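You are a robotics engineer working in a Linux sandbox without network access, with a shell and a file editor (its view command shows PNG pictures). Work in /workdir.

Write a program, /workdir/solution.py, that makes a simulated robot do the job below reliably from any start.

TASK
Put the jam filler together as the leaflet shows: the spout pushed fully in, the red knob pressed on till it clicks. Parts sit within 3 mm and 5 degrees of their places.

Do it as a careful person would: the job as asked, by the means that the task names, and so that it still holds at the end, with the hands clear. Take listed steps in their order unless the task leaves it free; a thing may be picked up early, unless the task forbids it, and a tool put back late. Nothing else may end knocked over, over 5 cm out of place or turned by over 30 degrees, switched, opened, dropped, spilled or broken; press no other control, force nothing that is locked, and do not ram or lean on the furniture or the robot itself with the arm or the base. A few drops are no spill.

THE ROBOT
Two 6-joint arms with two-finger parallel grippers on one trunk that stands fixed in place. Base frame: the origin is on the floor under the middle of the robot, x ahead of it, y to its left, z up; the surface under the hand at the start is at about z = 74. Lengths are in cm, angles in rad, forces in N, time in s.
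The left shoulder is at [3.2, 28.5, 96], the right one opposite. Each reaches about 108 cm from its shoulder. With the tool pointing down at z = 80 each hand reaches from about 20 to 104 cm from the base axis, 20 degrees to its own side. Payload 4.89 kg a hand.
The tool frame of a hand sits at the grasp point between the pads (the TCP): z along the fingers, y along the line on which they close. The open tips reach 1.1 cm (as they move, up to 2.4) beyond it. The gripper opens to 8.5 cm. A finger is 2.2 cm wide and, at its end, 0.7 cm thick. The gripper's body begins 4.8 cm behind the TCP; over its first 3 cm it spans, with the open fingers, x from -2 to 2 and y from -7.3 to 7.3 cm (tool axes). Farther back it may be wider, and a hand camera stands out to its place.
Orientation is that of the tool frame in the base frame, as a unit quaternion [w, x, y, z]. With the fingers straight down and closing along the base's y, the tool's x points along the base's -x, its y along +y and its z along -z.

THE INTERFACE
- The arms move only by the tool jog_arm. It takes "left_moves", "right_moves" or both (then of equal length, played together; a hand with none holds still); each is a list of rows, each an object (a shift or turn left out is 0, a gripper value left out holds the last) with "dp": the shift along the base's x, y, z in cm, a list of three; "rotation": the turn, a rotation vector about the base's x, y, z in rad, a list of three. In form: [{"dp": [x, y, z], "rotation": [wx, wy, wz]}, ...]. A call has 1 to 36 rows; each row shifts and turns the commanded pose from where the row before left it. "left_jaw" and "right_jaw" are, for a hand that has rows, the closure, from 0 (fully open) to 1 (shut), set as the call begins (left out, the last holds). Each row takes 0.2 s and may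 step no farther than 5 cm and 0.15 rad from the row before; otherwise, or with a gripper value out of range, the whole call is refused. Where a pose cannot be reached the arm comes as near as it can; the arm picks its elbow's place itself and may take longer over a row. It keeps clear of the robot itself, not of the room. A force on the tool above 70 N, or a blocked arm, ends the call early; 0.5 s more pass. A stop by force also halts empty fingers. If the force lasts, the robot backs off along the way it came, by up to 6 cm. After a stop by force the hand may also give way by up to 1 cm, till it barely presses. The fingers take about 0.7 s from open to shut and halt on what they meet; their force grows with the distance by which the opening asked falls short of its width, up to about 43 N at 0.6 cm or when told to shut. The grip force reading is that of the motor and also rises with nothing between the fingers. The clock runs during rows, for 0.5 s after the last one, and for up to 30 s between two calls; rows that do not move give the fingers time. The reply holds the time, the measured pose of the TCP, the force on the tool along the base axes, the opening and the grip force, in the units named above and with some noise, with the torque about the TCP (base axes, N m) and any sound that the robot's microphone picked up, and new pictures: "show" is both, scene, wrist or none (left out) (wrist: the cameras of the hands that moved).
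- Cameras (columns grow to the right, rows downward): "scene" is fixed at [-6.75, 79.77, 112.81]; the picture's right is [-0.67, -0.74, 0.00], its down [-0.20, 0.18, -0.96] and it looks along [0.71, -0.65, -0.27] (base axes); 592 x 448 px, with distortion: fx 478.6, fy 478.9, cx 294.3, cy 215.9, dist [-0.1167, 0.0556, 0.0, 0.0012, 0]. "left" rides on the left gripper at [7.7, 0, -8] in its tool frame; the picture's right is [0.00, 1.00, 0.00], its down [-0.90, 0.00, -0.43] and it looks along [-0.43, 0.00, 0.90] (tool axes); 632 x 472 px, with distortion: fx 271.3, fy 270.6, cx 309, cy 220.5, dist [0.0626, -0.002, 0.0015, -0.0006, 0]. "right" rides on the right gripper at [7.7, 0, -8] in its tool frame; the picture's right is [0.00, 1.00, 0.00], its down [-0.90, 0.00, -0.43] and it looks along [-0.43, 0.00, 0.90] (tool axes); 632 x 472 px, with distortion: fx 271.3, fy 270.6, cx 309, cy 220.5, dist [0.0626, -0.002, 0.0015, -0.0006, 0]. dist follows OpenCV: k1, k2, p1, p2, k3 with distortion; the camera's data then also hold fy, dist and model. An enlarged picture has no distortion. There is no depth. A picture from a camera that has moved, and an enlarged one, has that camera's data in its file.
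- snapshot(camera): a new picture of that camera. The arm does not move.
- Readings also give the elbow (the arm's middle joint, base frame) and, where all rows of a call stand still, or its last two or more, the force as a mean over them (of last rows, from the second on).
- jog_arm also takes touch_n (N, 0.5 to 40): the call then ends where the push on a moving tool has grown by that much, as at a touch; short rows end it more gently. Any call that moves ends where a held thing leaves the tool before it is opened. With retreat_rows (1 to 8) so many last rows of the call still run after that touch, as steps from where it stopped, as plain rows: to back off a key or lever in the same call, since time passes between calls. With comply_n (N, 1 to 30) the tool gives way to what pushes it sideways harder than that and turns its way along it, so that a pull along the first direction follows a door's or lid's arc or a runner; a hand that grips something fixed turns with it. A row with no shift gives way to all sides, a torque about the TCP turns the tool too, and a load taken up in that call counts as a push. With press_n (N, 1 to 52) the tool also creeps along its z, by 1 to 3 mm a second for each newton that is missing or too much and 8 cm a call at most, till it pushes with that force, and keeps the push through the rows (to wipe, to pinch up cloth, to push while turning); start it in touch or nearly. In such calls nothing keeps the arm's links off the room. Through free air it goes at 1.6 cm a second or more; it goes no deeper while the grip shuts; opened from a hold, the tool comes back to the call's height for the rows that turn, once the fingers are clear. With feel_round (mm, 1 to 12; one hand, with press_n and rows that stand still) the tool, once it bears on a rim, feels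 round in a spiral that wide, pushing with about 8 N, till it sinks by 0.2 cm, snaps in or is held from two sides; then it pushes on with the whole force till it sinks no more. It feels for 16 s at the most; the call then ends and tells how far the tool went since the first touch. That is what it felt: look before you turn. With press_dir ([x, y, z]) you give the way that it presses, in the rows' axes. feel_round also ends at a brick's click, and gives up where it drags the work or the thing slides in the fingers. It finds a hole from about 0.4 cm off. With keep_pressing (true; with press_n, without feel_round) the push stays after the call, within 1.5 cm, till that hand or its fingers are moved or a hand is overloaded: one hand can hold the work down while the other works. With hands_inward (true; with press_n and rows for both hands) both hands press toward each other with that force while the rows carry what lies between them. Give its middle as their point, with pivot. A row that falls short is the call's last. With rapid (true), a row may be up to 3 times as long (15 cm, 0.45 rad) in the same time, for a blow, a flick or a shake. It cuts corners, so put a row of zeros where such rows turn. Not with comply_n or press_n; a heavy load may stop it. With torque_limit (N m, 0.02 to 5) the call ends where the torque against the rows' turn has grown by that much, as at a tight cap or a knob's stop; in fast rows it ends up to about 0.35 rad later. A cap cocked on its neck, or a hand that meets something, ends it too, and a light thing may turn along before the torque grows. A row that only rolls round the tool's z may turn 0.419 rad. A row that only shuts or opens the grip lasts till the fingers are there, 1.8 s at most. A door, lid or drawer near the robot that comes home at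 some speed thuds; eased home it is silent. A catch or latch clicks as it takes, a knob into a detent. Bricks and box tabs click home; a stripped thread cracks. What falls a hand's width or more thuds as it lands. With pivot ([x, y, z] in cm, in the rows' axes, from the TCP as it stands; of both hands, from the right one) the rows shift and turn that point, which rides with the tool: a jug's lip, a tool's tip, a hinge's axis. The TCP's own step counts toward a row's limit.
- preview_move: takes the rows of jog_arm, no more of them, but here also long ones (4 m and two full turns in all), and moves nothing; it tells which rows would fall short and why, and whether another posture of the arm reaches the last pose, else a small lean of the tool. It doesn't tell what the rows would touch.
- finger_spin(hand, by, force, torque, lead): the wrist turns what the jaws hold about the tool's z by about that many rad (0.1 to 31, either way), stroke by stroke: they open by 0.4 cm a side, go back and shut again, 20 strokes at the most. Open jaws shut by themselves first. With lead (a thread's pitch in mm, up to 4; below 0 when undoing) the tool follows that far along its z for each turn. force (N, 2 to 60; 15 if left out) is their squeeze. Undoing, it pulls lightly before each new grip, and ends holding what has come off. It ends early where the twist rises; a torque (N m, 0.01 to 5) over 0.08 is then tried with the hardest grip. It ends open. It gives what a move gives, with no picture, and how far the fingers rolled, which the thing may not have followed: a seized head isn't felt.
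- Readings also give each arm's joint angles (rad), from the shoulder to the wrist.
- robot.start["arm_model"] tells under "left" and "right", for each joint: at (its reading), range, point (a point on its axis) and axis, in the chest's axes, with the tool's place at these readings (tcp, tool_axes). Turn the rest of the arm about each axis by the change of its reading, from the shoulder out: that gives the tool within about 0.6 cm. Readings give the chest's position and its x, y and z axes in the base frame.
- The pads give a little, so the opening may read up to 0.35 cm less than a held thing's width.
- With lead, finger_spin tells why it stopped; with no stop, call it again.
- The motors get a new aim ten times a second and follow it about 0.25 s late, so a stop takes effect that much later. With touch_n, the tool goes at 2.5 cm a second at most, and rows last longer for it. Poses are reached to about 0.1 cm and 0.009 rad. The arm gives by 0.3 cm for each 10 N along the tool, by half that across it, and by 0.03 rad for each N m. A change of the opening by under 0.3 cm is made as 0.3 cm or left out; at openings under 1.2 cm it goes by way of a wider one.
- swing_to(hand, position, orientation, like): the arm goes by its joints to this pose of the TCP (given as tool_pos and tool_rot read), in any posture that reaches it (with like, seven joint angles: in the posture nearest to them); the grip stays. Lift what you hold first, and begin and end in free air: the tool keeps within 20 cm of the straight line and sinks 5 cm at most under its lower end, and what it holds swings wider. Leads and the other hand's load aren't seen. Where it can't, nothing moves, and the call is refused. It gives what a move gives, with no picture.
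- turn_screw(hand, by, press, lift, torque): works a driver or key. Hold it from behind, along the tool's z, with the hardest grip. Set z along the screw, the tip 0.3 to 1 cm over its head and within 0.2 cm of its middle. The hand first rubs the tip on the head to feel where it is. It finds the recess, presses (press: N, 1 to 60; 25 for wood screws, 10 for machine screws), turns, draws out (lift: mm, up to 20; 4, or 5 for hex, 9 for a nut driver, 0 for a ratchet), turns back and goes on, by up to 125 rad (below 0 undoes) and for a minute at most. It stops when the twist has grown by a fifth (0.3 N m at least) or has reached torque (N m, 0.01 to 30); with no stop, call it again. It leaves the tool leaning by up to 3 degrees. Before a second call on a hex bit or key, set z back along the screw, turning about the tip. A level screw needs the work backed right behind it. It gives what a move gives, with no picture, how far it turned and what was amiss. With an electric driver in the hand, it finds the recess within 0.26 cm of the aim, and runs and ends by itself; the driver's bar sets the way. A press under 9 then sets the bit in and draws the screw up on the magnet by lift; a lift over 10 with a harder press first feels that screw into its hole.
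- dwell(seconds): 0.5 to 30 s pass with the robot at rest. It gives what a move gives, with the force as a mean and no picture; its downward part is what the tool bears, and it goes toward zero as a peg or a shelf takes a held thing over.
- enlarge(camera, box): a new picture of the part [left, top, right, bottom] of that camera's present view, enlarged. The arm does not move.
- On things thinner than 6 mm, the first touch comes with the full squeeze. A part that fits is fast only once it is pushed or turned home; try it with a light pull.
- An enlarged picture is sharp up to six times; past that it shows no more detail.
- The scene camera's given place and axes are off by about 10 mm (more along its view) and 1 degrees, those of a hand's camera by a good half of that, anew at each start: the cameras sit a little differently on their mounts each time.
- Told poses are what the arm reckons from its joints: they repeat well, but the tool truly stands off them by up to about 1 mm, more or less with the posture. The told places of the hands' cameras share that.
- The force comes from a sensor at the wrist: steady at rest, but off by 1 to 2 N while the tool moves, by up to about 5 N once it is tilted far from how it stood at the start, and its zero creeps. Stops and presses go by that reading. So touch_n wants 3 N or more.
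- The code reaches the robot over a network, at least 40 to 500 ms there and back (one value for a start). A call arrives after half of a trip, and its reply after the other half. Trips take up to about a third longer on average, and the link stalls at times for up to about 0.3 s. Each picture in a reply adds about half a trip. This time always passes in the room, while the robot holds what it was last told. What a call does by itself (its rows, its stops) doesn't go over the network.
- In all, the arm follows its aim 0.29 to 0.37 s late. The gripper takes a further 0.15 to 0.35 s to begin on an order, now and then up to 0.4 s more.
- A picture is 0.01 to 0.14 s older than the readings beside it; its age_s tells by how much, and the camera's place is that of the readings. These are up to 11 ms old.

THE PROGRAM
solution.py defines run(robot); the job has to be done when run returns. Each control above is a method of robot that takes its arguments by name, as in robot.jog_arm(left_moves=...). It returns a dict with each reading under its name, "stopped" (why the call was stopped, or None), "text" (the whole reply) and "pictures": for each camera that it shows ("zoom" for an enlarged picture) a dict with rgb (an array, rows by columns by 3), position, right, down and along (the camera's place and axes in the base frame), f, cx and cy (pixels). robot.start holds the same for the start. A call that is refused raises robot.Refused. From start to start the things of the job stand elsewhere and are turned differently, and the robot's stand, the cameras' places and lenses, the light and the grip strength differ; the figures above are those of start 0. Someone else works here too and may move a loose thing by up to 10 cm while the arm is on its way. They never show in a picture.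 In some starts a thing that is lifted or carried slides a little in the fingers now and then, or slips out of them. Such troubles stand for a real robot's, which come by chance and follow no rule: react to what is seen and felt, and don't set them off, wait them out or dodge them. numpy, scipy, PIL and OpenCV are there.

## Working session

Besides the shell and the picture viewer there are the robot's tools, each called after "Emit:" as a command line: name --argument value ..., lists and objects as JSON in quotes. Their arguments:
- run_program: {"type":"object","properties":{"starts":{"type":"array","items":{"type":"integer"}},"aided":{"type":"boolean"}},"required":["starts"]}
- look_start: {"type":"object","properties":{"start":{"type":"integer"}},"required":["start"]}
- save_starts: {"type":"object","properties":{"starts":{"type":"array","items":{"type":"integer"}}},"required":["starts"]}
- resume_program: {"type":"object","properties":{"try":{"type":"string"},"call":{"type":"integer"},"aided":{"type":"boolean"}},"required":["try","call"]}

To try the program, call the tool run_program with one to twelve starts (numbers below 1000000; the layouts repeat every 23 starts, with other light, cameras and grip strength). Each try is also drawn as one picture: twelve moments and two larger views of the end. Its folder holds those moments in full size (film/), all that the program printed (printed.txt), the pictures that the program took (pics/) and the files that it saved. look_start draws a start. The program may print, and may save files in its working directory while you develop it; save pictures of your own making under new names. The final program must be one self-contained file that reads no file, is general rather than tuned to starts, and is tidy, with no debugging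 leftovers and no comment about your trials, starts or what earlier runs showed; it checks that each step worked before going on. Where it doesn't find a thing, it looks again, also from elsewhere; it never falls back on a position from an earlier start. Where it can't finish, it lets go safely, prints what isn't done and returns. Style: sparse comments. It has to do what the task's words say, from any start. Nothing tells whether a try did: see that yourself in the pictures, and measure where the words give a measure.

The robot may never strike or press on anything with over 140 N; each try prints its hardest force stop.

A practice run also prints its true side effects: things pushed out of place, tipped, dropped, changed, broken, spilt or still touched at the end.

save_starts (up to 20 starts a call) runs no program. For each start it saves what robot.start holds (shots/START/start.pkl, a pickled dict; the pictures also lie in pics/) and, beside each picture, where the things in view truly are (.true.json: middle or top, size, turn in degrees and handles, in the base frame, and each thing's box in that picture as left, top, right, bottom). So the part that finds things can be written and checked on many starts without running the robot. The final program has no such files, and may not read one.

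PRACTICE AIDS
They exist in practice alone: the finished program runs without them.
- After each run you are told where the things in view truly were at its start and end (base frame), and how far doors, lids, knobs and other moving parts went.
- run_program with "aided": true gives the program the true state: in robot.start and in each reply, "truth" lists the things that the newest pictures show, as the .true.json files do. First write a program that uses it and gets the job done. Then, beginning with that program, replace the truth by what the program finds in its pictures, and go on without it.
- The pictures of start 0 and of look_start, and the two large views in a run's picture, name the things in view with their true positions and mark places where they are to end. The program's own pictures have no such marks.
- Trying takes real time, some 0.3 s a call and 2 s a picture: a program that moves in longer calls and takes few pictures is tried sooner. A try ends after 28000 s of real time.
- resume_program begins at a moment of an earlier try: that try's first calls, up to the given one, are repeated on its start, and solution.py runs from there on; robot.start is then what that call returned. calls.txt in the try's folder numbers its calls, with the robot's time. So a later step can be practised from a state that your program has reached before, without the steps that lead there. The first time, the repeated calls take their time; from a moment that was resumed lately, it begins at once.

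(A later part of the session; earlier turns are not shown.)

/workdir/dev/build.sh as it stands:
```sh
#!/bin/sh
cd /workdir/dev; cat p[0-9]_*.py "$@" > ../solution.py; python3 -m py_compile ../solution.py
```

```bash
cd /workdir; cat dev/p6_find.py dev/p7_plan.py
```

```text
# ---------------------------------------------------------------- finding things

def channels(view):
    return np.moveaxis(cv2.GaussianBlur(view.rgb.astype(np.float32), (0, 0), 1.0), 2, 0)


def redness(view):
    r, g, b = channels(view)
    return (r - np.maximum(g, b)) / (r + 25)


def best_of(fits):
    return max(fits, key=lambda fit: fit.score, default=None)


def find_by_plate(shape, views):
    """A shape that has the pump's red plate in it."""
    seeds = []
    for view in views:
        mask = cv2.morphologyEx((redness(view) > 0.36).astype(np.uint8), cv2.MORPH_OPEN, np.ones((3, 3)))
        for contour in cv2.findContours(mask, cv2.RETR_EXTERNAL, cv2.CHAIN_APPROX_SIMPLE)[0]:
            (x, y), sides, yaw = cv2.minAreaRect(view.on_level(contour[:, 0], SURFACE + 2.7)[:, :2].astype(np.float32))
            seeds.append((np.abs(np.subtract(sides, 14.5)).sum(), x, y, (yaw + 45) % 90 - 45))
    return best_of(Fit(shape, frame((x, y, SURFACE + 1.2), turn(Z, yaw)) @ frame(1.5 * X), views,
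                       freedom((1.5, 1.5, 0.5), 0, 4), points=700) for miss, x, y, yaw in sorted(seeds)[:4] if miss < 12)


def find_leaflet(views, board):
    seeds = (board @ frame((x, 51, -1.2), turn(Z, yaw)) for x in (-7, -3, 1) for yaw in (-4, 4))
    return best_of(Fit(LEAFLET, T, views, freedom((2, 1.5, 0), 0, 4), points=600) for T in seeds)


def calibrate(shots, pump):
    """The pump's pose and how each hand's camera sits on its mount, from (hand, view) pairs."""
    hands, mark = list({hand: 0 for hand, _ in shots}), vec(0, 0, 6.5)

    def misses(x):
        T, mounts = nudged(pump, np.r_[x[:3], 0, 0, x[3]], pump[:3, 3]), x[4:].reshape(-1, 6)
        found = [(mounts / np.repeat((0.45, 0.008), 3)).ravel()]
        for hand, view, seen in sightings:
            m = mounts[hands.index(hand)]
            expected = inverse(view.told @ frame(m[:3], rotation(m[3:]))) @ T
            miss, ray = apply(expected, mark) - apply(seen, mark), unit(apply(seen, mark))
            found += [(miss - 0.85 * (miss @ ray) * ray) / 0.03, difference(expected, seen)[3:] / 0.006]
        return np.concatenate(found)

    for reach in (0.8, 0.25):
        sightings = []
        for hand, view in shots:
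            view.remount(hand.camera.mount)
            fit = Fit(BARREL, pump, [view], freedom(reach, 0, 2))
            fit = Fit(BARREL, fit.T, [view], freedom(0.15, 1, 1), points=500)
            if fit.score > 0.25:
                sightings.append((hand, view, inverse(view.T) @ fit.T))
        if min(sum(hand is seer for seer, _, _ in sightings) for hand in hands) < 4:
            return None
        x = least_squares(misses, np.zeros(4 + 6 * len(hands)), loss="soft_l1", f_scale=2).x
        pump = nudged(pump, np.r_[x[:3], 0, 0, x[3]], pump[:3, 3])
        for hand, m in zip(hands, x[4:].reshape(-1, 6)):
            hand.camera.mount = frame(m[:3], rotation(m[3:]))
    return pump


def tint(name, view, scale):
    """How well each pixel has the part's colour, or the spring's fine lines, from 0 to 1."""
    if name == "spring":
        disc = cv2.getStructuringElement(cv2.MORPH_ELLIPSE, (2 * int(scale / 4) + 3,) * 2)
        closed, opened = (cv2.morphologyEx(cv2.GaussianBlur(view.rgb, (0, 0), 0.6), how, disc)
                          for how in (cv2.MORPH_CLOSE, cv2.MORPH_OPEN))
        ripple = (closed - opened).max(2)
        return np.clip((ripple - 1.5 * np.median(ripple)) / 25, 0, 1)
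    r, g, b = channels(view)
    high, low = np.maximum(np.maximum(r, g), b), np.minimum(np.minimum(r, g), b)
    if name == "ball":
        return np.clip(((b - r) / (b + 15) - 0.15) / 0.15, 0, 1)
    if name == "knob":
        return np.clip((redness(view) - 0.25) / 0.15, 0, 1)
    if name == "spout":
        return np.clip(((g - b) / (g + 10) - 0.42) / 0.12, 0, 1)
    if name == "cover":
        return np.clip((0.36 - (high - low) / (high + 1)) / 0.1, 0, 1) * np.clip(low / 50 - 1, 0, 1)
    return np.ones_like(r)


def resting(name, tilt, yaw):
    """The pose of a part that lies on the plane z = 0 with its middle over the origin."""
    shape, R = SHAPES[name], turn(Z, yaw) @ turn(Y, tilt)
    r, h = shape.outline.T
    height = (r * np.sin(np.radians(tilt)) - (h - shape.centre[2]) * R[2, 2]).max()
    return frame(Z * height - R @ shape.centre, R)


def footings(room, name, step, near=None, within=0.0):
    """A grid of places on the table, the board and the pump's plate where a part might rest."""
    spots = np.stack(np.meshgrid(np.arange(-22, 22, step), np.arange(-44, 40, step), 0), -1).reshape(-1, 3)
    spots = apply(room.board, spots)
    if near is not None:
        spots = spots[length((spots - near)[:, :2]) < within]
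    off_board = BOARD.shapes[0][0].distance(apply(inverse(room.board), spots) - 0.1 * Z)
    off_plate = PLATE.distance(apply(inverse(room.pump), spots) + Z)
    overhang = 0.45 * SHAPES[name].half[0]
    return np.vstack([spots[off_board > 0] - 1.2 * Z, spots[(off_board < overhang) & (off_plate > 0)],
                      spots[off_plate < overhang] + 1.5 * Z])


def match(shape, T, spots, view, field):
    """How well the picture's edges run as the shape's would, in every direction, for T shifted to each spot."""
    middle = spots.mean(0)
    eye, step = apply(inverse(shifted(T, middle)), view.eye), getattr(shape, "spacing", shape.radius) / 5
    points, tangents = shape.edges(eye, step)
    keep = ~hidden(shape, points, eye)
    points, tangents = apply(T, points[keep]), tangents[keep] @ T[:3, :3].T
    uv = view.project(points + middle)
    dx, dy = unit(view.project(points + middle + 0.01 * tangents) - uv).T
    way = np.column_stack([dy * dy - dx * dx, -2 * dx * dy])
    groups = np.maximum(way @ vec((1, 0, -1, 0), (0, 1, 0, -1)), 0) ** 2
    groups *= shares(uv, 1.3 * step * view.scale(middle))[:, None]
    groups /= groups.sum(0) + 0.5
    q = ((spots - view.eye) @ view.R).astype(np.float32)[:, None] + (points @ view.R).astype(np.float32)
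    found = view.sample(field, q[..., :2] * (np.float32(view.f) / q[..., 2:]) + view.c.astype(np.float32))
    met = found.reshape(len(spots), -1) @ (way[:, :, None] * groups[:, None]).reshape(-1, 4).astype(np.float32)
    return met.mean(1) - 0.7 * met.std(1)


def search(name, views, room, near=None, within=0.0, count=6, enough=np.inf):
    """Fits of a part at its most promising places and resting poses, best first."""
    shape = SHAPES[name]
    step, lift = min(0.6, 0.12 * shape.radius + 0.1), Z * max(shape.half.min(), 1.3 * (name == "spring"))
    spots = footings(room, name, step, near, within)
    spots = spots[clearance(room.obstacles(skip=(name,)), (spots + lift)[:, None]) > 0.45 * lift[2]]
    seen, colour, fields = np.zeros((len(views), len(spots)), bool), np.zeros(len(spots)), []
    for view, sees in zip(views, seen):
        view.screens = room.blinds(skip=(name,))
        sees[:] = view.sees(spots + lift)
        scale = view.scale(spots[sees].mean(0)) if sees.any() else 10
        fields.append(view.directions(0.55 * step * scale))
        patch = int(1 + {"spout": 3, "spring": 1.5}.get(name, 1.2) * lift[2] * scale)
        column, row = view.project(spots[sees] + lift).astype(int).T
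        colour[sees] += cv2.blur(tint(name, view, scale), (patch, patch))[row, column]
    colour /= seen.sum(0) + 0.3
    keep = colour > {"spout": 0.12, "spring": 0.25}.get(name, 0.35)
    spots, seen, colour = spots[keep], seen[:, keep], colour[keep]
    tiles = np.floor((spots[:, :2] - (0 if near is None else near[:2] - 7)) / 14) @ (1, 100)
    fits = []
    for tilts in (RESTS[name][:1], RESTS[name][1:]):
        yaws = np.arange(0, 180 if name == "spring" else 360, 15 if shape.radius > 4 else 30)
        poses = [resting(name, tilt, yaw) for tilt in tilts for yaw in (yaws if tilt % 180 else (0,))]
        if not poses or not len(spots) or any(fit.score > enough for fit in fits):
            break
        merit = np.zeros((len(poses), len(spots)))
        for tile, (view, sees, field) in itertools.product(np.unique(tiles), zip(views, seen, fields)):
            some = np.flatnonzero((tiles == tile) & sees)
            for T, row in zip(poses, merit) if len(some) else ():
                row[some] += match(LOOKS[name], T, spots[some], view, field)
        merit = merit * (1 + colour) / (seen.sum(0) + 0.7) + colour * (name == "spring")
        axes = np.array([T[:3, 2] for T in poses])
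        for _ in range(min(count, 2 + len(poses))):
            i, j = np.unravel_index(merit.argmax(), merit.shape)
            if merit[i, j] <= 0:
                break
            close = length(spots - spots[j]) < 1 + 0.2 * shape.radius
            fits.append(refit(name, shifted(poses[i], spots[j]), views, room, 0.4, 7))
            fits[-1].rank = fits[-1].score + 2 * colour[close].max() * (name == "spring")
            merit[:, close] *= 0.8
            merit[np.ix_(axes @ axes[i] > 0.85, close)] = 0
    return sorted(fits, key=lambda fit: -fit.rank)


def refit(name, T, views, room, shift, tilt):
    for view in views:
        view.screens = room.blinds(skip=(name,))
    return Fit(LOOKS[name], T, views, freedom(shift, tilt * (name != "ball"), 90 * (name == "spring"), T[:3, 2]))


def in_bore(name, view, pump):
    """Whether a look down the pump's bore shows the ball, dark against the wall, or the spring's coils."""
    seat, view.screens = pump @ SEATS[name], [(PUMP, pump)]
    far = 0.97 * unit((seat[:3, 3] - view.eye) * (1, 1, 0))
    wall = np.array([seat[:3, 3] + turn(Z, a) @ far + h * Z for a in range(-40, 41, 10) for h in np.arange(1.6, 3.2, 0.1)])

    def typical(image, points):
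        points = points[view.sees(points)]
        if len(points) < 5:
            raise Trouble("there is no clear view down the bore")
        return np.median(view.sample(image.astype(np.float32), view.project(points)[None]))

    if name == "spring":
        return typical(tint(name, view, 0.6 * view.scale(wall[0])), wall) > 0.6
    red = channels(view)[0]
    return typical(red, apply(seat, SKINS[name][SKINS[name][:, 2] > 0.4])) < 0.55 * typical(red, wall - Z)


# ---------------------------------------------------------------- choosing a grip

# Width, (height on the part, depth in the fingers) in order of liking, and leans of the tool from the axis.
GRIPS = {
    "ball": (1.6, ((0, 0.45),), (0,)),
    "spring": (2.1, ((2.3, 0.7), (2.3, 0.4), (2.3, 0.1)), (0, 10, 20, 30, 40, *range(50, 91, 5))),
    "plunger": (1.2, ((9.5, 1.3), (6.5, 1.0), (6.5, 0.4), (6.5, 0)), range(0, 91, 10)),
    "hopper": (4.12, ((0.6, 1.0), (0.6, 0.6)), range(60, 181, 10)),
    "cover": (2.6, ((2.05, 0.7), (2.1, 0.45)), range(0, 31, 10)),
    "knob": (3.6, ((1.6, 0.8), (1.6, 0.4), (1.9, 0.3)), range(0, 181, 10)),
    "spout": (2.3, ((3.4, 0.7), (3.3, 0.4)), range(40, 91, 10)),
}
SET_DOWN = {"ball": (), "spring": (0, 90), "plunger": (), "hopper": (0, 61), "cover": (0,), "knob": (0, 57, 90),
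            "spout": (90,)}
SPINS = np.array([frame(R=turn(Z, a)) for a in range(0, 360, 10)])
FLIP = frame(3.2 * Z, turn(X, 180))


class Grip:
    """A way to hold a part, with one of its points that deep in the fingers; hold is its pose in the tool frame."""

    def __init__(self, name, width, point, depth, lean, spare, price):
        self.name, self.width, self.spare = name, width, spare
        R = turn(Y, 180 - lean)
        self.hold = frame(Z * (fingertip(width) - depth) - R @ point, R)
        self.price = price + abs(lean) / 70 + 0.6 * (2 - spare)

    def fits(self):
        """Whether the fingers can come in round the part and close on it."""
        for opening, back in [(0.5, 0)] + [(self.spare, back) for back in (0, 1, 2, 4)]:
            _, points, radii = gripper(round(self.width + opening, 1))
            if (SHAPES[self.name].distance(apply(inverse(self.hold), points - back * Z)) - radii).min() < -0.05:
                return False
        return True


@functools.lru_cache(None)
def grips(name):
    width, places, leans = GRIPS[name]
    found = [Grip(name, width, height * Z, depth, sign * lean, spare, 0.4 * k)
             for k, (height, depth) in enumerate(places) for lean in leans for sign in (1, -1)[:1 + (lean > 0)]
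             for spare in (2, 1)]
    if name == "hopper":
        found += [Grip(name, 0.4, vec(0, side, 8), 2 - abs(lean) / 65, lean, spare, 0)
                  for lean in range(-50, 51, 10) for side in (4.93, -4.93) for spare in (2, 1.2)]
    return sorted((grip for grip in found if grip.fits()), key=lambda grip: grip.price)


def equivalents(name, T):
    """The poses in which a part looks the same as at T."""
    if name == "ball":
        return np.array([frame(T[:3, 3]) @ spin @ frame(R=turn(Y, lean)) for lean in (0, 15, -15, 30, -30)
                         for spin in SPINS])
    return np.vstack([along(end[:3, 3], end[:3, 2]) @ SPINS for end in [T] + [T @ FLIP] * (name == "spring")])


def rate(hand, name, T, width, spare, way):
    """A price for each tool pose, to be passed along way with the part and along the fingers without."""
    q, ok = hand.arm.joints(T)
    gap = np.where(ok, 3.0, -1.0)
    poses = [(shifted(T, share * way), width) for share in (0, 0.25, 0.6, 1)]
    poses += [(shifted(T, -back * T[:, :3, 2]), width + spare) for back in spare * RUN_UP * vec(0, 0.25, 0.6, 1)]
    strain = Arm.strain(q)
    for some, opening in poses:
        live = np.flatnonzero(gap > 0.07)
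        if len(live):
            gap[live] = np.minimum(gap[live], hand.gaps(some[live], opening, (name,), alone=True))
            strain[live] = np.maximum(strain[live], Arm.strain(hand.arm.joints(some[live])[0]))
    price = strain + np.maximum(0.6 - gap, 0) + 0.8 * (1 + T[:, 2, 2]) + 0.05 * np.abs(q[:, 5])
    return np.where(gap > 0.07, price, np.inf)


class Goal:
    """Poses for a part, each with a price, and the straight way by which it leaves them."""

    def __init__(self, poses, prices, way):
        self.poses, self.prices, self.way = np.array(poses), np.array(prices), way

    def best(self, hand, name, hold, width, spare=RELEASE_SPARE):
        """The cheapest tool pose, its price and the part's pose there."""
        T = self.poses @ inverse(frame(hold[:3, 3], bases(hold[:3, 2], np.cross(Y, hold[:3, 2]))))
        price = rate(hand, name, T, width, spare, self.way) + self.prices
        return T[price.argmin()], price.min(), self.poses[price.argmin()]


def seat_goal(name, room):
    seat = room.pump @ SEATS[name]
    options = [(T, 0.3 * k) for k, lift in enumerate(RELEASES[name])
               for T in equivalents(name, seat @ frame(lift * Z)) if T[:3, 2] @ seat[:3, 2] > 0]
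    return Goal(*zip(*options), seat[:3, 2] * (ENTRIES[name][0] + 2.5 - RELEASES[name][0]))


def rest_goal(name, room):
    """The part's holder, and poses just over roomy places on the board; best those that face up or the robot."""
    options = [(T, 0.0) for T in equivalents(name, room.board @ HOLDERS[name])] if name in HOLDERS else []
    grid = Block((-13, -22, 0), (4, 22, 0)).grid(2.0)
    spots, edge = apply(room.board, grid), ((12.5, 26) - np.abs(grid[:, :2] + (4.5, 0))).min(1)
    others = [(Body(*BOARD.shapes[1:]), room.board)]
    others += [(shape, T) for shape, T in room.obstacles(skip=(name,)) if shape not in (BOARD, SURROUNDS)]
    for tilt, yaw in itertools.product(SET_DOWN[name], range(0, 360, 20)):
        T = resting(name, tilt, yaw)
        free = clearance(others, apply(T, SKINS[name][::3]) + spots[:, None], enough=5.0)
        free = np.minimum(free, edge - 0.5 * SHAPES[name].radius) + 0.3 * RNG.random(len(free))
        for _ in range(3):
            if free.max() > 1.3:
                price = angle(T[:3, 2], vec(-0.4, 0, 1)) / 25 + (5 - free.max()) / 4
                options += [(shifted(T, spots[free.argmax()] + 0.25 * Z) @ spin, price) for spin in SPINS[::18]]
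            free[length(spots - spots[free.argmax()]) < 7] = 0
    if not options:
        raise Trouble(f"no room to set the {name} down")
    return Goal(*zip(*options), 4 * Z)


def choose(name, hands, room, goal):
    """The best hand, grip and tool pose for taking a part to a goal, or None."""
    poses, lift = equivalents(name, room.parts[name]), room.way_out(name, room.parts[name])
    source, best, cheapest = Goal(poses, np.zeros(len(poses)), lift), None, np.inf
    for grip in grips(name):
        if grip.price + goal.prices.min() + 0.2 > cheapest:
            break
        for hand in hands:
            T, price, _ = source.best(hand, name, grip.hold, grip.width, grip.spare)
            if price + grip.price < cheapest:
                price += grip.price + goal.best(hand, name, grip.hold, grip.width)[1]
                if price < cheapest:
                    best, cheapest = (hand, grip, T), price
    return best
```

```bash
cd /workdir; cat dev/p8_job.py
```

```text
# ---------------------------------------------------------------- the job

# The least scores at which a fit counts as the part: in a wide view, and close up.
LIKELY = {"ball": 0.35, "plunger": 0.25, "spout": 0.15, "cover": 0.35, "knob": 0.35, "hopper": 0.3, "spring": 0.15}
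SURE = {"ball": 0.42, "plunger": 0.4, "spout": 0.34, "cover": 0.45, "knob": 0.35, "hopper": 0.32, "spring": 0.15}
# Sight, turn of the picture, distance and spot in the picture for the looks that calibrate a camera.
CALIBRATION = (((0.15, 0, -1), 0, 34, (0, -0.3)), ((0.5, -0.2, -1), 70, 26, (0.5, -0.1)),
               ((0.6, 0.5, -1), 40, 28, (-0.5, -0.2)), ((0.9, 0, -1), 0, 24, (0, 0.1)),
               ((0.5, -0.6, -1), -60, 28, (0.45, -0.35)), ((0.4, 0, -1), -80, 25, (-0.5, 0)))


def middle(name, T):
    return apply(T, SHAPES[name].centre)


class Job:
    def __init__(self, robot):
        self.room = Room()
        self.left, self.right = self.hands = [Hand(robot, side, self.room) for side in ("left", "right")]
        self.left.other, self.right.other = self.right, self.left
        self.scene = Camera(robot, "scene", np.eye(4))
        self.leads, self.done, self.clicked = {}, [], False

    # Looking

    def from_afar(self, point, radius):
        return self.scene.picture(np.eye(4), self.left.blinds() + self.right.blinds(), point, radius)

    def find_board(self):
        views = [hand.picture() for hand in self.hands]
        for hand, y, lean in ((self.right, -18, 20), (self.left, 8, 25), (self.right, -35, 30), (None, 0, 0)):
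            stand = find_by_plate(STAND, views)
            if stand and stand.score > 0.15:
                self.room.board = self.room.pump = stand.T
                self.room.leaflet = find_leaflet(views, stand.T).T
                return
            if hand:
                hand.other.park()
                hand.travel(frame((58, y, 112), turn(Y, -lean) @ DOWN))
                views = [hand.picture(), views[0]]
        raise Trouble("the pump is not to be seen")

    def overview(self, hand, scatter=0.0):
        """Two wide views of the hand's side of the board."""
        hand.other.park()
        hand.jog(width=WIDE, still=1)
        views, flip = [], hand.arm.mirror * (1, -1, 1)
        for point, eye in (((-5, 24, 0), (-18, 30, 38)), ((-5, 12, 0), (-18, 0, 38))):
            point, eye = apply(self.room.board, (flip * point, flip * eye))
            hand.face(point, 42, point - eye + scatter * RNG.normal(size=3) * (1, 1, 0), 0.15, (0, -0.25), Y)
            views.append(hand.picture(point, 24))
        return views

    def get_bearings(self):
        """Find the board, learn how the cameras sit, and take stock of the parts."""
        room = self.room
        self.find_board()
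        wide, shots = [], []
        for attempt in range(3):
            for hand in (self.right, self.left):
                wide += [(hand, view) for view in self.overview(hand)]
                barrel, flip = apply(room.pump, 5.5 * Z), hand.arm.mirror * (1, -1, 1)
                for sight, yaw, distance, spot in CALIBRATION:
                    if hand.face(barrel, distance, flip * sight, 0.25, spot, turn(Z, flip[1] * yaw) @ Y, skip=("pump",)):
                        shots.append((hand, hand.picture(barrel, 6)))
            pump = calibrate(shots, room.pump)
            if pump is not None:
                break
            wide, shots = [], []
            self.find_board()
        else:
            raise Trouble("the pump can't be made out")
        room.board = room.pump = pump
        for hand, view in wide:
            view.remount(hand.camera.mount)
        room.surveyed = True
        self.take_stock([view for _, view in wide])
        self.left.park()
        self.calibrate_scene()

    def calibrate_scene(self):
        room = self.room
        for shape, point, radius, leeway in ((STAND, (-4, 0, 0), 22, freedom(2, 1, 1)),
                                             (PUMP, (-1, 0, 4), 9, freedom(0.3, 0.1, 0.1))):
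            view = self.from_afar(apply(room.pump, point), radius)
            view.screens = room.blinds(skip=("pump",))[1:]
            fit = best_of(Fit(shape, room.pump, [view], leeway, points=700) for _ in range(6))
            self.scene.mount = inverse(view.told) @ room.pump @ inverse(fit.T) @ view.T

    def assembly(self, names):
        return [(SHAPES[name], inverse(self.room.pump) @ self.room.parts[name]) for name in names if name in self.done]

    def find_pump(self):
        """Look for the pump anew; what is already fitted has gone with it."""
        room = self.room
        for scatter in (0, 5, 10):
            views = [view for hand in self.hands for view in self.overview(hand, scatter)]
            fit = find_by_plate(Body(*PUMP.shapes, *self.assembly(("plunger", "hopper", "cover"))), views)
            if fit and fit.score > 0.2:
                room.parts.update({name: fit.T @ inverse(room.pump) @ room.parts[name] for name in self.done})
                room.pump = fit.T
                room.board = best_of(Fit(BOARD, T, views, freedom((0.5, 0.5, 0), 0, 1), points=700)
                                     for T in (room.board, fit.T)).T
                self.take_stock(views)
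                return
        raise Missing("the pump is nowhere to be seen")

    def take_stock(self, views, wanted=None):
        """Bring the room up to date, and note where each loose part may be."""
        room = self.room
        room.leaflet = find_leaflet(views, room.board).T
        for name in [name for name in LIKELY if name not in self.done]:
            guesses = [room.parts.pop(name)] if name in room.parts else []
            guesses += [room.board @ HOLDERS[name]] if name in HOLDERS else []
            fits = [refit(name, T, views, room, 0.25, 2) for T in guesses]
            fits = sorted((fit for fit in fits if fit.score > LIKELY[name]), key=lambda fit: -fit.score)
            if not fits or name in (wanted, "spring"):
                fits += search(name, views, room, enough=0.5)
            self.leads[name] = []
            for fit in fits:
                if all(length(fit.centre - middle(name, T)) > 2 for T in self.leads[name]):
                    self.leads[name].append(fit.T)
            if fits and (name == "spring" or fits[0].score > 0.7 * LIKELY[name]):
                room.parts[name] = fits[0].T

    def inspect(self, name, T):
        """A part's pose from two close views, if it is near T."""
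        centre, radius = middle(name, T), SHAPES[name].radius
        marks = apply(T, SKINS[name][::12]) + 0.2 * Z
        views = []
        for hand in sorted(self.hands, key=lambda hand: abs(hand.arm.base[1] - centre[1] - 5)):
            for side in (-1, 1):
                if len(views) < 2:
                    hand.other.park()
                    if hand.face(centre, 18 + radius, vec(0.45, 0.45 * side, -1), marks=marks, skip=(name,), most=0.6):
                        views.append(hand.picture(centre, radius + 1.5))
        fits = [refit(name, T, views, self.room, 0.35, 6) for _ in range(2)]
        if views and (name in ("knob", "spring") or best_of(fits).score < 1.3 * SURE[name]):
            fits += search(name, views, self.room, centre, 2.0, count=12)
        fit = best_of(refit(name, fit.T, views, self.room, 0.12, 4) for fit in sorted(fits, key=lambda f: -f.score)[:3])
        return fit.T if len(fit.scores) == 2 and fit.score > SURE[name] and min(fit.scores) > 0.5 * SURE[name] else None

    def locate(self, name):
        for attempt in range(4):
            if attempt:
                views = [view for hand in self.hands for view in self.overview(hand, 5 * (attempt - 1))]
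                self.take_stock(views, name)
            known = [self.room.parts[name]] if name in self.room.parts and not attempt else []
            for T in known or self.leads.pop(name, [])[:3]:
                self.room.parts[name] = T
                T = self.inspect(name, T)
                if T is not None:
                    self.room.parts[name] = T
                    return
                del self.room.parts[name]
        raise Missing(f"the {name} is nowhere to be seen")

    def second_view(self, hand, name, T, point, radius):
        """A view of a part from afar or, where that is blocked, from the other hand."""
        other, marks = hand.other, apply(T, SKINS[name][::8])
        if other.facing is None or length(other.facing - point) > 3:
            eye = (self.scene.lens @ self.scene.mount)[:3, 3]
            seen = in_sight(marks, eye, self.room.blinds(skip=(name,)) + hand.blinds() + other.blinds(), 0.08)
            sight = other.arm.mirror * (0.4, 1, -0.7)
            if seen.mean() > 0.35 or not other.face(point, 30, sight, 0.6, marks=marks, skip=(name,), most=0.65):
                return self.from_afar(point, radius)
        return other.picture(point, radius)

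    def register(self, hand, views):
        """Set each view right by the pump in it."""
        room = self.room
        body = Body(*BARREL.shapes, *self.assembly(("hopper", "cover")))
        load = [(SHAPES[hand.load], hand.pose @ hand.hold)] if hand.load not in (None, "spring") else []
        found = missed = False
        for view in views:
            view.screens = room.blinds(skip=("pump", *{"hopper", "cover"} & set(self.done))) + load
            across = np.vstack([along(view.eye, apply(room.pump, 8 * Z) - view.eye)[:3, :2], np.zeros((3, 2))])
            fit = Fit(body, room.pump, [view], 0.25 * across, points=450)
            if fit.count > 30 and fit.score > 0.35:
                view.slide((room.pump - fit.T)[:3, 3])
                found = True
            missed |= fit.count > 80 and fit.score < 0.25
        if missed and not found:
            raise PumpMoved("the pump is not where it was")
        return views

    def seated(self, name):
        """Whether a look shows the part in its place."""
        room, seat = self.room, self.room.pump @ SEATS[name]
        hand = min(self.hands, key=lambda hand: length(hand.pose[:3, 3] - seat[:3, 3]))
        hand.other.park()
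        if name in ("ball", "spring"):
            mouth = apply(room.pump, 8.6 * Z)
            hand.face(mouth, 19, vec(0.17, 0, -1), 0.03, skip=("pump",))
            if not in_bore(name, *self.register(hand, [hand.picture(mouth, 3.5)]), room.pump):
                return False
            room.parts[name] = seat
            return True
        centre = middle(name, seat)
        point = centre - 2 * Z * (name != "spout")
        hand.face(centre, 24, hand.arm.mirror * (0.5, 0.5, -1), skip=(name, "pump"))
        views = self.register(hand, [hand.picture(point, 8), self.second_view(hand, name, seat, point, 8)])
        fit = best_of(refit(name, seat, views, room, *leeway) for leeway in ((0.12, 1.5), (0.3, 3), (0.8, 6)))
        if fit.score < SURE[name]:
            return False
        room.parts[name], off = fit.T, fit.centre - centre
        return length(off) < 0.3 and off @ seat[:3, 2] < 0.22 and angle(fit.T[:3, 2], seat[:3, 2]) < 5

    # Handling

    def pick(self, hand, grip, T):
        name, room = grip.name, self.room
        hand.other.park()
        hand.jog(width=grip.width + grip.spare, still=1)
        hand.travel(shifted(T, -grip.spare * RUN_UP * T[:3, 2]))
        part = room.parts[name]
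        if name == "spring" and (T @ grip.hold)[:3, 2] @ part[:3, 2] < 0:
            part = part @ FLIP
        view = hand.picture(middle(name, part), SHAPES[name].radius + 1)
        view.screens = room.blinds(skip=(name,))
        leeway = freedom((0.2, 0.2, 0.02), 0, 30 * (name == "spring"), part[:3, 2])
        fit = best_of(Fit(LOOKS[name], part, [view], leeway) for _ in range(2))
        if fit.score < 0.8 * SURE[name]:
            raise Trouble(f"the {name} is not where it was")
        T = shifted(T, fit.centre - middle(name, part))
        room.parts[name], way = fit.T, room.way_out(name, fit.T)
        hand.jog([shifted(T, -0.7 * grip.spare * RUN_UP * T[:3, 2])], pace=1.0)
        if hand.jog([T], pace=0.5, touch_n=5, still=1) and length((hand.pose - T)[:3, 3]) > 0.3:
            hand.jog([shifted(hand.aim, -3 * T[:3, 2])], pace=1.0)
            raise Trouble(f"the fingers met something on their way to the {name}")
        hand.jog(width=0, still=3)
        hand.width = grip.width
        if not 0.45 * grip.width < hand.opening < grip.width + 0.5:
            hand.width = max(hand.opening, grip.width)
            hand.let_go()
            raise Trouble(f"the fingers missed the {name}")
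        del room.parts[name]
        hand.load, hand.hold = name, motion(inverse(T) @ fit.T, grip.hold) @ inverse(T) @ fit.T
        if hand.jog([shifted(hand.aim, way)], pace=0.5, touch_n=12):
            raise Trouble(f"the {name} does not come free")

    def set_down(self, hand, goal):
        name = hand.load
        T, price, _ = goal.best(hand, name, hand.hold, hand.width)
        if price == np.inf:
            raise Trouble(f"no way to set the {name} down")
        hand.travel(shifted(T, goal.way))
        hand.jog([shifted(T, -0.7 * Z)], pace=0.15, touch_n=4, still=2)
        self.room.parts[name] = hand.pose @ hand.hold
        hand.let_go()

    def lead_in(self, name, back):
        """The part's pose that far back from its seat; the cover and the knob go by the plunger's pin."""
        room = self.room
        T = room.pump @ SEATS[name] @ frame(back * Z)
        if name in ("cover", "knob"):
            pin = apply(room.parts["plunger"], 12.6 * Z)
            share = min(back / ENTRIES[name][0], 1) if name == "cover" else 1
            T = shifted(T, share * (pin - T[:3, 3]) * (1, 1, 0))
        return T

    def sight_load(self, hand, entry, closely):
        """See how the load lies in the fingers; it may have slid, or swung about the line between the pads."""
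        name, room, held = hand.load, self.room, hand.pose @ hand.hold
        point, radius = self.lead_in(name, entry + 1)[:3, 3], max(4, SHAPES[name].radius)
        second = self.second_view(hand, name, held, point, radius) if closely else self.from_afar(point, radius)
        views = self.register(hand, [hand.picture(point, radius), second])
        fit = best_of(refit(name, held, views, room, *leeway) for leeway in ((0.1, 1), (0.3, 3)))
        if fit.score < 1.3 * SURE[name]:
            pads = apply(hand.pose, (fingertip(hand.width) - 0.8) * Z)
            seeds = (nudged(held, np.r_[0, 0, 0, a * hand.pose[:3, 1]], pads) for a in np.arange(-4, 5) * 0.2)
            other = best_of(refit(name, T, views, room, 0.6, 5) for T in seeds)
            fit = other if other.score > 1.15 * fit.score else fit
        if fit.score < 0.8 * SURE[name]:
            raise Trouble(f"the {name} can't be made out in the fingers")
        hand.hold = inverse(hand.pose) @ fit.T
        if name in ("cover", "knob") and closely:
            room.parts[name] = fit.T
            plunger = refit("plunger", room.parts["plunger"], views, room, 0.06, 0.6)
            del room.parts[name]
            if plunger.score > 0.8 * SURE["plunger"]:
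                room.parts["plunger"] = plunger.T

    def bring(self, hand):
        """Carry the load to where it can go straight in."""
        name = hand.load
        goal = seat_goal(name, self.room)
        for _ in range(3):
            hold = hand.hold
            T, price, _ = goal.best(hand, name, hold, hand.width)
            if price == np.inf:
                break
            hand.travel(shifted(T, goal.way))
            self.sight_load(hand, ENTRIES[name][0], False)
            if angle(hold[:3, 2], hand.hold[:3, 2]) < 6 and length((hold - hand.hold)[:3, 3]) < 1:
                hand.jog([hand.bringing(self.lead_in(name, entry + 0.8)) for entry in ENTRIES[name]],
                         pace=0.5, still=2, touch_n=6)
                return
        raise Trouble(f"no way to bring the {name} in")

    def align(self, hand, entry):
        """Hold the load just short of its entry, in line by sight."""
        for _ in range(4):
            self.sight_load(hand, entry, True)
            goal = hand.bringing(self.lead_in(hand.load, entry + 0.8))
            change = difference(goal, hand.pose)
            if length(change[3:]) > 0.2:
                break
            hand.jog([goal], pace=0.5, still=2, touch_n=6)
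            if length(change[:3]) < 0.5 and length(change[3:]) < 0.05:
                return
        raise Trouble(f"the {hand.load} won't come into line")

    def push(self, hand, entry, release):
        """Slide the load in from its entry, feeling round where it catches; whether it went far enough."""
        name = hand.load
        seat = self.lead_in(name, 0)

        def short_by():
            return (hand.pose @ hand.hold - seat)[:3, 3] @ seat[:3, 2] - RELEASES[name][-1]

        beyond = 0 if release > 0.5 else 0.35 if name == "spout" else 0.25
        stops = [back for back in (entry + 0.3, entry - 1.5) if back > release + 0.5] + [release - beyond]
        stopped = hand.jog([hand.bringing(self.lead_in(name, back)) for back in stops], pace=0.15, touch_n=6, still=3)
        if stopped and short_by() > 0.2:
            hand.jog(still=3, press_n=7, feel_round=3, press_dir=(-seat[:3, 2]).tolist())
        return short_by() < 0.25

    def insert(self, hand):
        name, entry = hand.load, ENTRIES[hand.load][-1]
        self.bring(hand)
        hand.heard_click = False
        for _ in range(3):
            self.align(hand, entry)
            ends = np.array([hand.bringing(self.lead_in(name, back)) for back in RELEASES[name]])
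            free = np.flatnonzero(hand.gaps(ends, skip=(name,), alone=True) > -0.1)
            if not len(free):
                raise Trouble(f"the {name} has slid too far in the fingers")
            if self.push(hand, entry, RELEASES[name][free[0]]):
                self.room.parts[name] = self.lead_in(name, 0)
                hand.let_go()
                self.clicked = hand.heard_click
                return
            hand.jog([hand.bringing(self.lead_in(name, entry + 1.0))], pace=0.5, still=2)
        raise Trouble(f"the {name} does not go in")

    def press_knob(self):
        """Press on the knob's top with the shut fingers until it clicks."""
        top = apply(self.room.parts["knob"], 3.1 * Z)
        options = []
        for hand, lean in itertools.product(self.hands, (0, 10, -10, 20, -20)):
            R = turn(Y, 180 - lean)
            hold = frame((-np.sign(lean), 0, fingertip(0)), R)
            T, price, _ = Goal(frame(top) @ SPINS, np.zeros(len(SPINS)), 3 * Z).best(hand, "knob", hold, 0, 0)
            options.append((price + abs(lean) / 20, hand, T))
        price, hand, T = min(options, key=lambda option: option[0])
        if price == np.inf:
            raise Trouble("no way to press the knob")
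        hand.other.park()
        hand.travel(shifted(T, 3 * Z))
        hand.jog(width=0.15, still=2)
        hand.heard_click = False
        for force in (22, 30, 40):
            hand.jog([shifted(T, 0.6 * Z)], pace=0.6, still=1)
            stopped = hand.jog([shifted(T, -(0.3 + 0.065 * force) * Z)], pace=0.1, touch_n=force, still=2)
            self.clicked = hand.heard_click or bool(stopped and force == 40)
            if self.clicked:
                break
        hand.jog([shifted(T, 3 * Z)], pace=1.0)

    def add(self, name):
        """Put a part in, if need be after laying it where it can be taken in a way that serves."""
        for _ in range(4):
            self.locate(name)
            plan = choose(name, self.hands, self.room, seat_goal(name, self.room))
            if plan:
                self.pick(*plan)
                self.insert(plan[0])
                return
            goal = rest_goal(name, self.room)
            plan = choose(name, self.hands, self.room, goal)
            if not plan:
                break
            self.pick(*plan)
            self.set_down(plan[0], goal)
        raise Trouble(f"the {name} can't be taken where it lies")

    def fitted(self, name):
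        if name == "knob" and not self.clicked:
            if not self.seated(name):
                return False
            self.press_knob()
        return self.seated(name) and (name != "knob" or self.clicked)

    def empty_hands(self):
        for hand in self.hands:
            for _ in range(3):
                try:
                    if hand.load:
                        hand.other.park()
                        way = self.room.way_out(hand.load, hand.pose @ hand.hold)
                        hand.jog([shifted(hand.aim, way)], pace=0.5, touch_n=10)
                        self.set_down(hand, rest_goal(hand.load, self.room))
                except Trouble as trouble:
                    print(trouble)
            if hand.load:
                hand.load = None
                hand.jog([shifted(hand.aim, (SURFACE - hand.aim[2, 3]) * Z)], pace=0.3, touch_n=4)
                hand.let_go()

    def fit(self, name):
        """Fit one part. After a mishap it may be in place all the same, so look first."""
        trouble = None
        for _ in range(7):
            try:
                if isinstance(trouble, PumpMoved):
                    self.find_pump()
                if not (trouble and self.fitted(name)):
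                    self.add(name)
                    if not self.fitted(name):
                        raise Trouble(f"the {name} does not sit in its place")
                self.done.append(name)
                return
            except Trouble as error:
                trouble = error
                print(trouble)
                self.empty_hands()
        raise Trouble(f"the {name} could not be fitted")


def run(robot):
    job = Job(robot)
    try:
        job.get_bearings()
        for name in SHAPES:
            job.fit(name)
    except (Trouble, Missing, robot.Refused) as trouble:
        print(f"Stopped: {trouble}. Not fitted: {', '.join(name for name in SHAPES if name not in job.done)}.")
    job.empty_hands()
    for hand in job.hands:
        try:
            hand.park()
        except Trouble as trouble:
            print(trouble)
```

```bash
cd /workdir; cat dev/xdbg.py; cat dev/lg.py
```

```text
import time as _time, pickle as _pickle
_NAMES={'ball':'valve ball','spring':'return spring','plunger':'plunger','hopper':'jam hopper','cover':'hopper cover','knob':'palm knob','spout':'filling spout'}
_S=dict(truth={},n=0,t0=_time.time(),log=[],fits=[],job=None,t=0)
np.set_printoptions(suppress=True,linewidth=200,precision=2)
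def _r(x,n=2): return np.round(np.array(x,float),n).tolist()
_print=print
def _say(*a):
    with open('dbg.txt','a') as f: _print(f"[{_S['n']} {_S['t']:.0f}s]",*a,file=f)
def print(*a): _print(*a); _say('!!',*a)
def _err(name,T):
    t=_S['truth'].get(_NAMES[name])
    if not t: return ''
    return f"err{_r(middle(name,T)-t['centre'])} tilt {angle(T[:3,2],Z):.0f}/{t['tilt']}"
class _Tap:
    def __init__(s,r): s.r=r; s.start=r.start; s.Refused=r.Refused
    def __getattr__(s,k):
        def f(**a):
            out=getattr(s.r,k)(**a); _S['n']+=1; _S['t']=out.get('time_s',_S['t'])
            for t in out.get('truth') or []: _S['truth'][t['name']]=t
            h=[l for l in out['text'].splitlines() if l.startswith('heard')]
            if k=='jog_arm':
                sd='left' if 'left_moves' in a else 'right'
                if out['stopped'] or h: _say('   jog',sd,'F',out[sd+'_ft_force'],'open',out[sd+'_opening'],(out['stopped'] or '').replace('the force on the tool changed by as much as was asked','touch').split(';')[0][:110],h)
            return out
        return f
_Fit=Fit
class Fit(_Fit):
    def __init__(s,*a,**k): _Fit.__init__(s,*a,**k); _S['fits'].append(s)
def _overlay(tag,views,items):
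    ims=[]
    for v in views:
        im=v.rgb.copy(); keep=v.screens
        for (sh,T),col in zip(items,((0,255,0),(255,0,255),(0,255,255))):
            v.screens=[x for x in keep if x[0] is not sh and sh is not BARREL]
            for a in v.outline(sh,T,7/v.scale(T[:3,3]))[1]: cv2.circle(im,(int(a[0]*16),int(a[1]*16)),12,col,-1,cv2.LINE_AA,4)
        v.screens=keep
        ims.append(cv2.resize(im,(632,472)))
    cv2.imwrite(f"o{_S['n']:03d}_{tag}.jpg",np.hstack(ims)[...,::-1])
def _wrap(cls,name,after,before=None):
    f=getattr(cls,name)
    def g(*a,**k):
        if before: before(*a,**k)
        n=len(_S['fits']); out=f(*a,**k); after(out,_S['fits'][n:],*a,**k); return out
    setattr(cls,name,g)
def _best(fits,name): return best_of(f for f in fits if f.shape is LOOKS[name])
def _insp(out,fits,job,name,T):
    f=best_of(fits[-3:]); _say('inspect',name,out is not None,_r(f.scores),'skew',_r(f.moved[-1]*.07),_r(f.centre-job.room.board[:3,3],1),_r(f.T[:3,2]),_err(name,f.T),'alt',_r(max([g.score for g in fits if angle(g.T[:3,2],f.T[:3,2])>30],default=0)))
    if f.views: _overlay('inspect_'+name,f.views,[(LOOKS[name],f.T)])
    if f.views and (name in('knob','spring') or out is None or f.score<.45): _dump('inspect_'+name,job,f.views,T=T,fit=f.T)
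_wrap(Job,'inspect',_insp)
def _watch(out,fits,job,hand,*a):
    _S['watch']=out; _say('  watch',[(_r(f.score),f.count,_r((f.T-job.room.pump)[:3,3])) for f in fits[:2]],'other' if hand.other.facing is not None else '')
_wrap(Job,'register',_watch,lambda job,hand,views:_S.update(watch=views))
def _dump(tag,job,views,**k):
    r=job.room; _pickle.dump(dict(views=[(cv2.imencode('.png',v.rgb)[1],v.f,v.c,v.T) for v in views],hands=[(h.pose,h.opening) for h in job.hands],board=r.board,pump=r.pump,leaflet=r.leaflet,parts=r.parts,truth=_S['truth'],**k),open(f"d{_S['n']:03d}_{tag}.pkl",'wb'))
def _stock(out,fits,job,views,wanted=None):
    _say('stock',{n:(_r(middle(n,T)-job.room.board[:3,3],1),round(angle(T[:3,2],Z))) for n,T in job.room.parts.items() if n not in job.done})
    _say('  likely',{n:_r(max([f.score for f in fits if f.shape is LOOKS[n] and length(f.centre-middle(n,T))<.01],default=0)) for n,T in job.room.parts.items() if n not in job.done})
    for v in views: v.screens=[]
    _overlay('stock',views,[(Body(*[(SHAPES[n],T) for n,T in job.room.parts.items()]),np.eye(4)),(STAND,job.room.pump)])
_wrap(Job,'take_stock',_stock)
def _scene(out,fits,job):
    a,b=best_of(fits[:6]),best_of(fits[6:12]); _say('scene',_r([f.score for f in fits]),_r(difference(job.scene.mount,np.eye(4)),3),'pump',_r(job.room.pump[:3,3]))
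    _overlay('scene',a.views,[(a.shape,a.T)])
_wrap(Job,'calibrate_scene',_scene)
def _pick0(job,hand,g,T):
    a=g.hold[:3,2]; _say(f"plan {g.name}:{hand.side} w{g.width} th{np.degrees(np.arctan2(a[0],-a[2])):.0f} sp{g.spare:.0f} p{g.price:.1f} z{_r(T[:3,2],1)}")
def _pick(out,fits,job,hand,g,T):
    f=best_of(fits); _say('picked',_r(f.score),'moved',_r(f.freedom[:3]@f.moved[:-1]),'open',hand.opening,hand.reply[hand.side+'_gripper_force']); _overlay('pick_'+g.name,f.views,[(LOOKS[g.name],f.T)])
_wrap(Job,'pick',_pick,_pick0)
def _sight0(job,hand,*a): _S['hold']=hand.hold
def _sight(out,fits,job,hand,entry,closely):
    name=hand.load; f=min((f for f in fits if f.shape is LOOKS[name]),key=lambda f:np.abs(f.T-hand.pose@hand.hold).sum()); d=difference(hand.hold,_S['hold'])
    _say('aligned',name,_r(f.scores),'dhold',_r(d[:3]),_r(angle(hand.hold[:3,2],_S['hold'][:3,2]),1),_err(name,f.T),'close' if closely else 'far')
    _overlay('align_'+name,f.views,[(LOOKS[name],f.T),(BARREL,job.room.pump)])
_wrap(Job,'sight_load',_sight,_sight0)
_wrap(Job,'push',lambda out,fits,job,hand,e,r:_say('pushed',out,'release',r,'at',_r((hand.pose@hand.hold-job.lead_in(hand.load,0))[:3,3]),'F',hand.reply[hand.side+'_ft_force']),lambda job,hand,e,r:_say('  ready off',_r((hand.pose@hand.hold-job.lead_in(hand.load,e+.8))[:3,3])))
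def _seated(out,fits,job,name):
    f=_best(fits,name); seat=job.room.pump@SEATS[name]
    if name in('ball','spring'):
        v=_S['watch'][0]; _pickle.dump((v.rgb,v.f,v.c,v.T,job.room.pump),open(f"bore_{name}_{_S['n']}.pkl",'wb')); _overlay('seated_'+name,[v],[]); _say('seated',name,out,_err(name,seat))
    else:
        _say('seated',name,out,_r(f.scores),_r(f.centre-middle(name,seat)),_r(angle(f.T[:3,2],seat[:3,2]),1),_err(name,f.T)); _overlay('seated_'+name,f.views,[(LOOKS[name],f.T)])
_wrap(Job,'seated',_seated)
_wrap(Job,'press_knob',lambda out,fits,job:_say('pressed',job.clicked))
_wrap(Job,'set_down',lambda out,fits,job,*a:_say('set down'))
_jog=Hand.jog
def _jog2(self,poses=(),*a,**k):
    out=_jog(self,poses,*a,**k)
    if len(poses) and not out:
        e=difference(self.pose,poses[-1])
        if length(e[:3])>.13 or length(e[3:])>.012: _say('   miss',self.side,_r(e[:3]),_r(e[3:],3),len(poses),k)
    return out
Hand.jog=_jog2
class Trouble(Trouble):
    def __init__(s,*a):
        Exception.__init__(s,*a)
        if _S['fits'] and _S['fits'][-1].views: f=_S['fits'][-1]; _overlay('trouble',f.views,[(f.shape,f.T)]); _say('  last fit',_r(f.scores))
class PumpMoved(Trouble): pass
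_run=run
def run(robot):
    _run(_Tap(robot)); _say('end')
import sys,re,os,glob
# lg.py rundir... : only the unusual lines
for d in sys.argv[1:]:
    f=d+'/dbg.txt' if os.path.exists(d+'/dbg.txt') else d+'/printed.txt'
    print('==',d.split('/')[-1]); out=[]
    for l in open(f):
        l=l.rstrip()
        if not l.strip(): continue
        nums=lambda key:[float(x) for x in re.search(key+r' ?\[([^\]]*)\]',l).group(1).split(',') if x.strip()]
        big=lambda key,t: key+'[' in l.replace(key+' [',key+'[') and max(map(abs,nums(key)))>t
        if 'watch' in l or ' scene' in l or 'likely' in l or ('ready' in l and not big('off',.13)): continue
        if ' stock' in l: l=l[:l.index('stock')+5]+' '+','.join(re.findall(r"'(\w+)'",l))
        elif 'inspect' in l and 'True' in l:
            if min(nums('True'))>(.17 if 'spring' in l else .4) and not big('err',.35): continue
        elif 'seated' in l and 'True' in l: continue
        elif 'plan' in l:
            if re.search(r'p0\.[0-3]|hopper.*th-40|spout.*th60',l): continue
        elif 'picked' in l:
            if float(l.split('picked')[1].split()[0])>.22 and not big('moved',.35): continue
        elif 'aligned' in l:
            if min(nums('aligned \w+'))>(.17 if 'spring' in l else .35) and not big('err',.25) and not big('dhold',.35): continue
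        elif 'pushed True' in l or 'pressed True' in l: continue
        elif ' miss ' in l:
            if 'touch_n' in l or not big(r'miss \w+'.replace(r'\w+','left' if 'left' in l else 'right'),.25): continue
        elif ' jog ' in l and ('snap' in l or re.search(r'row (1[5-9]|[23]\d).*touch',l)): continue
        print(l.replace('stopped in ','').replace(', ',',')[:170])
```

```bash
cd /workdir; dev/build.sh xdbg.py; wc -l solution.py
```

```text
1811 solution.py
```

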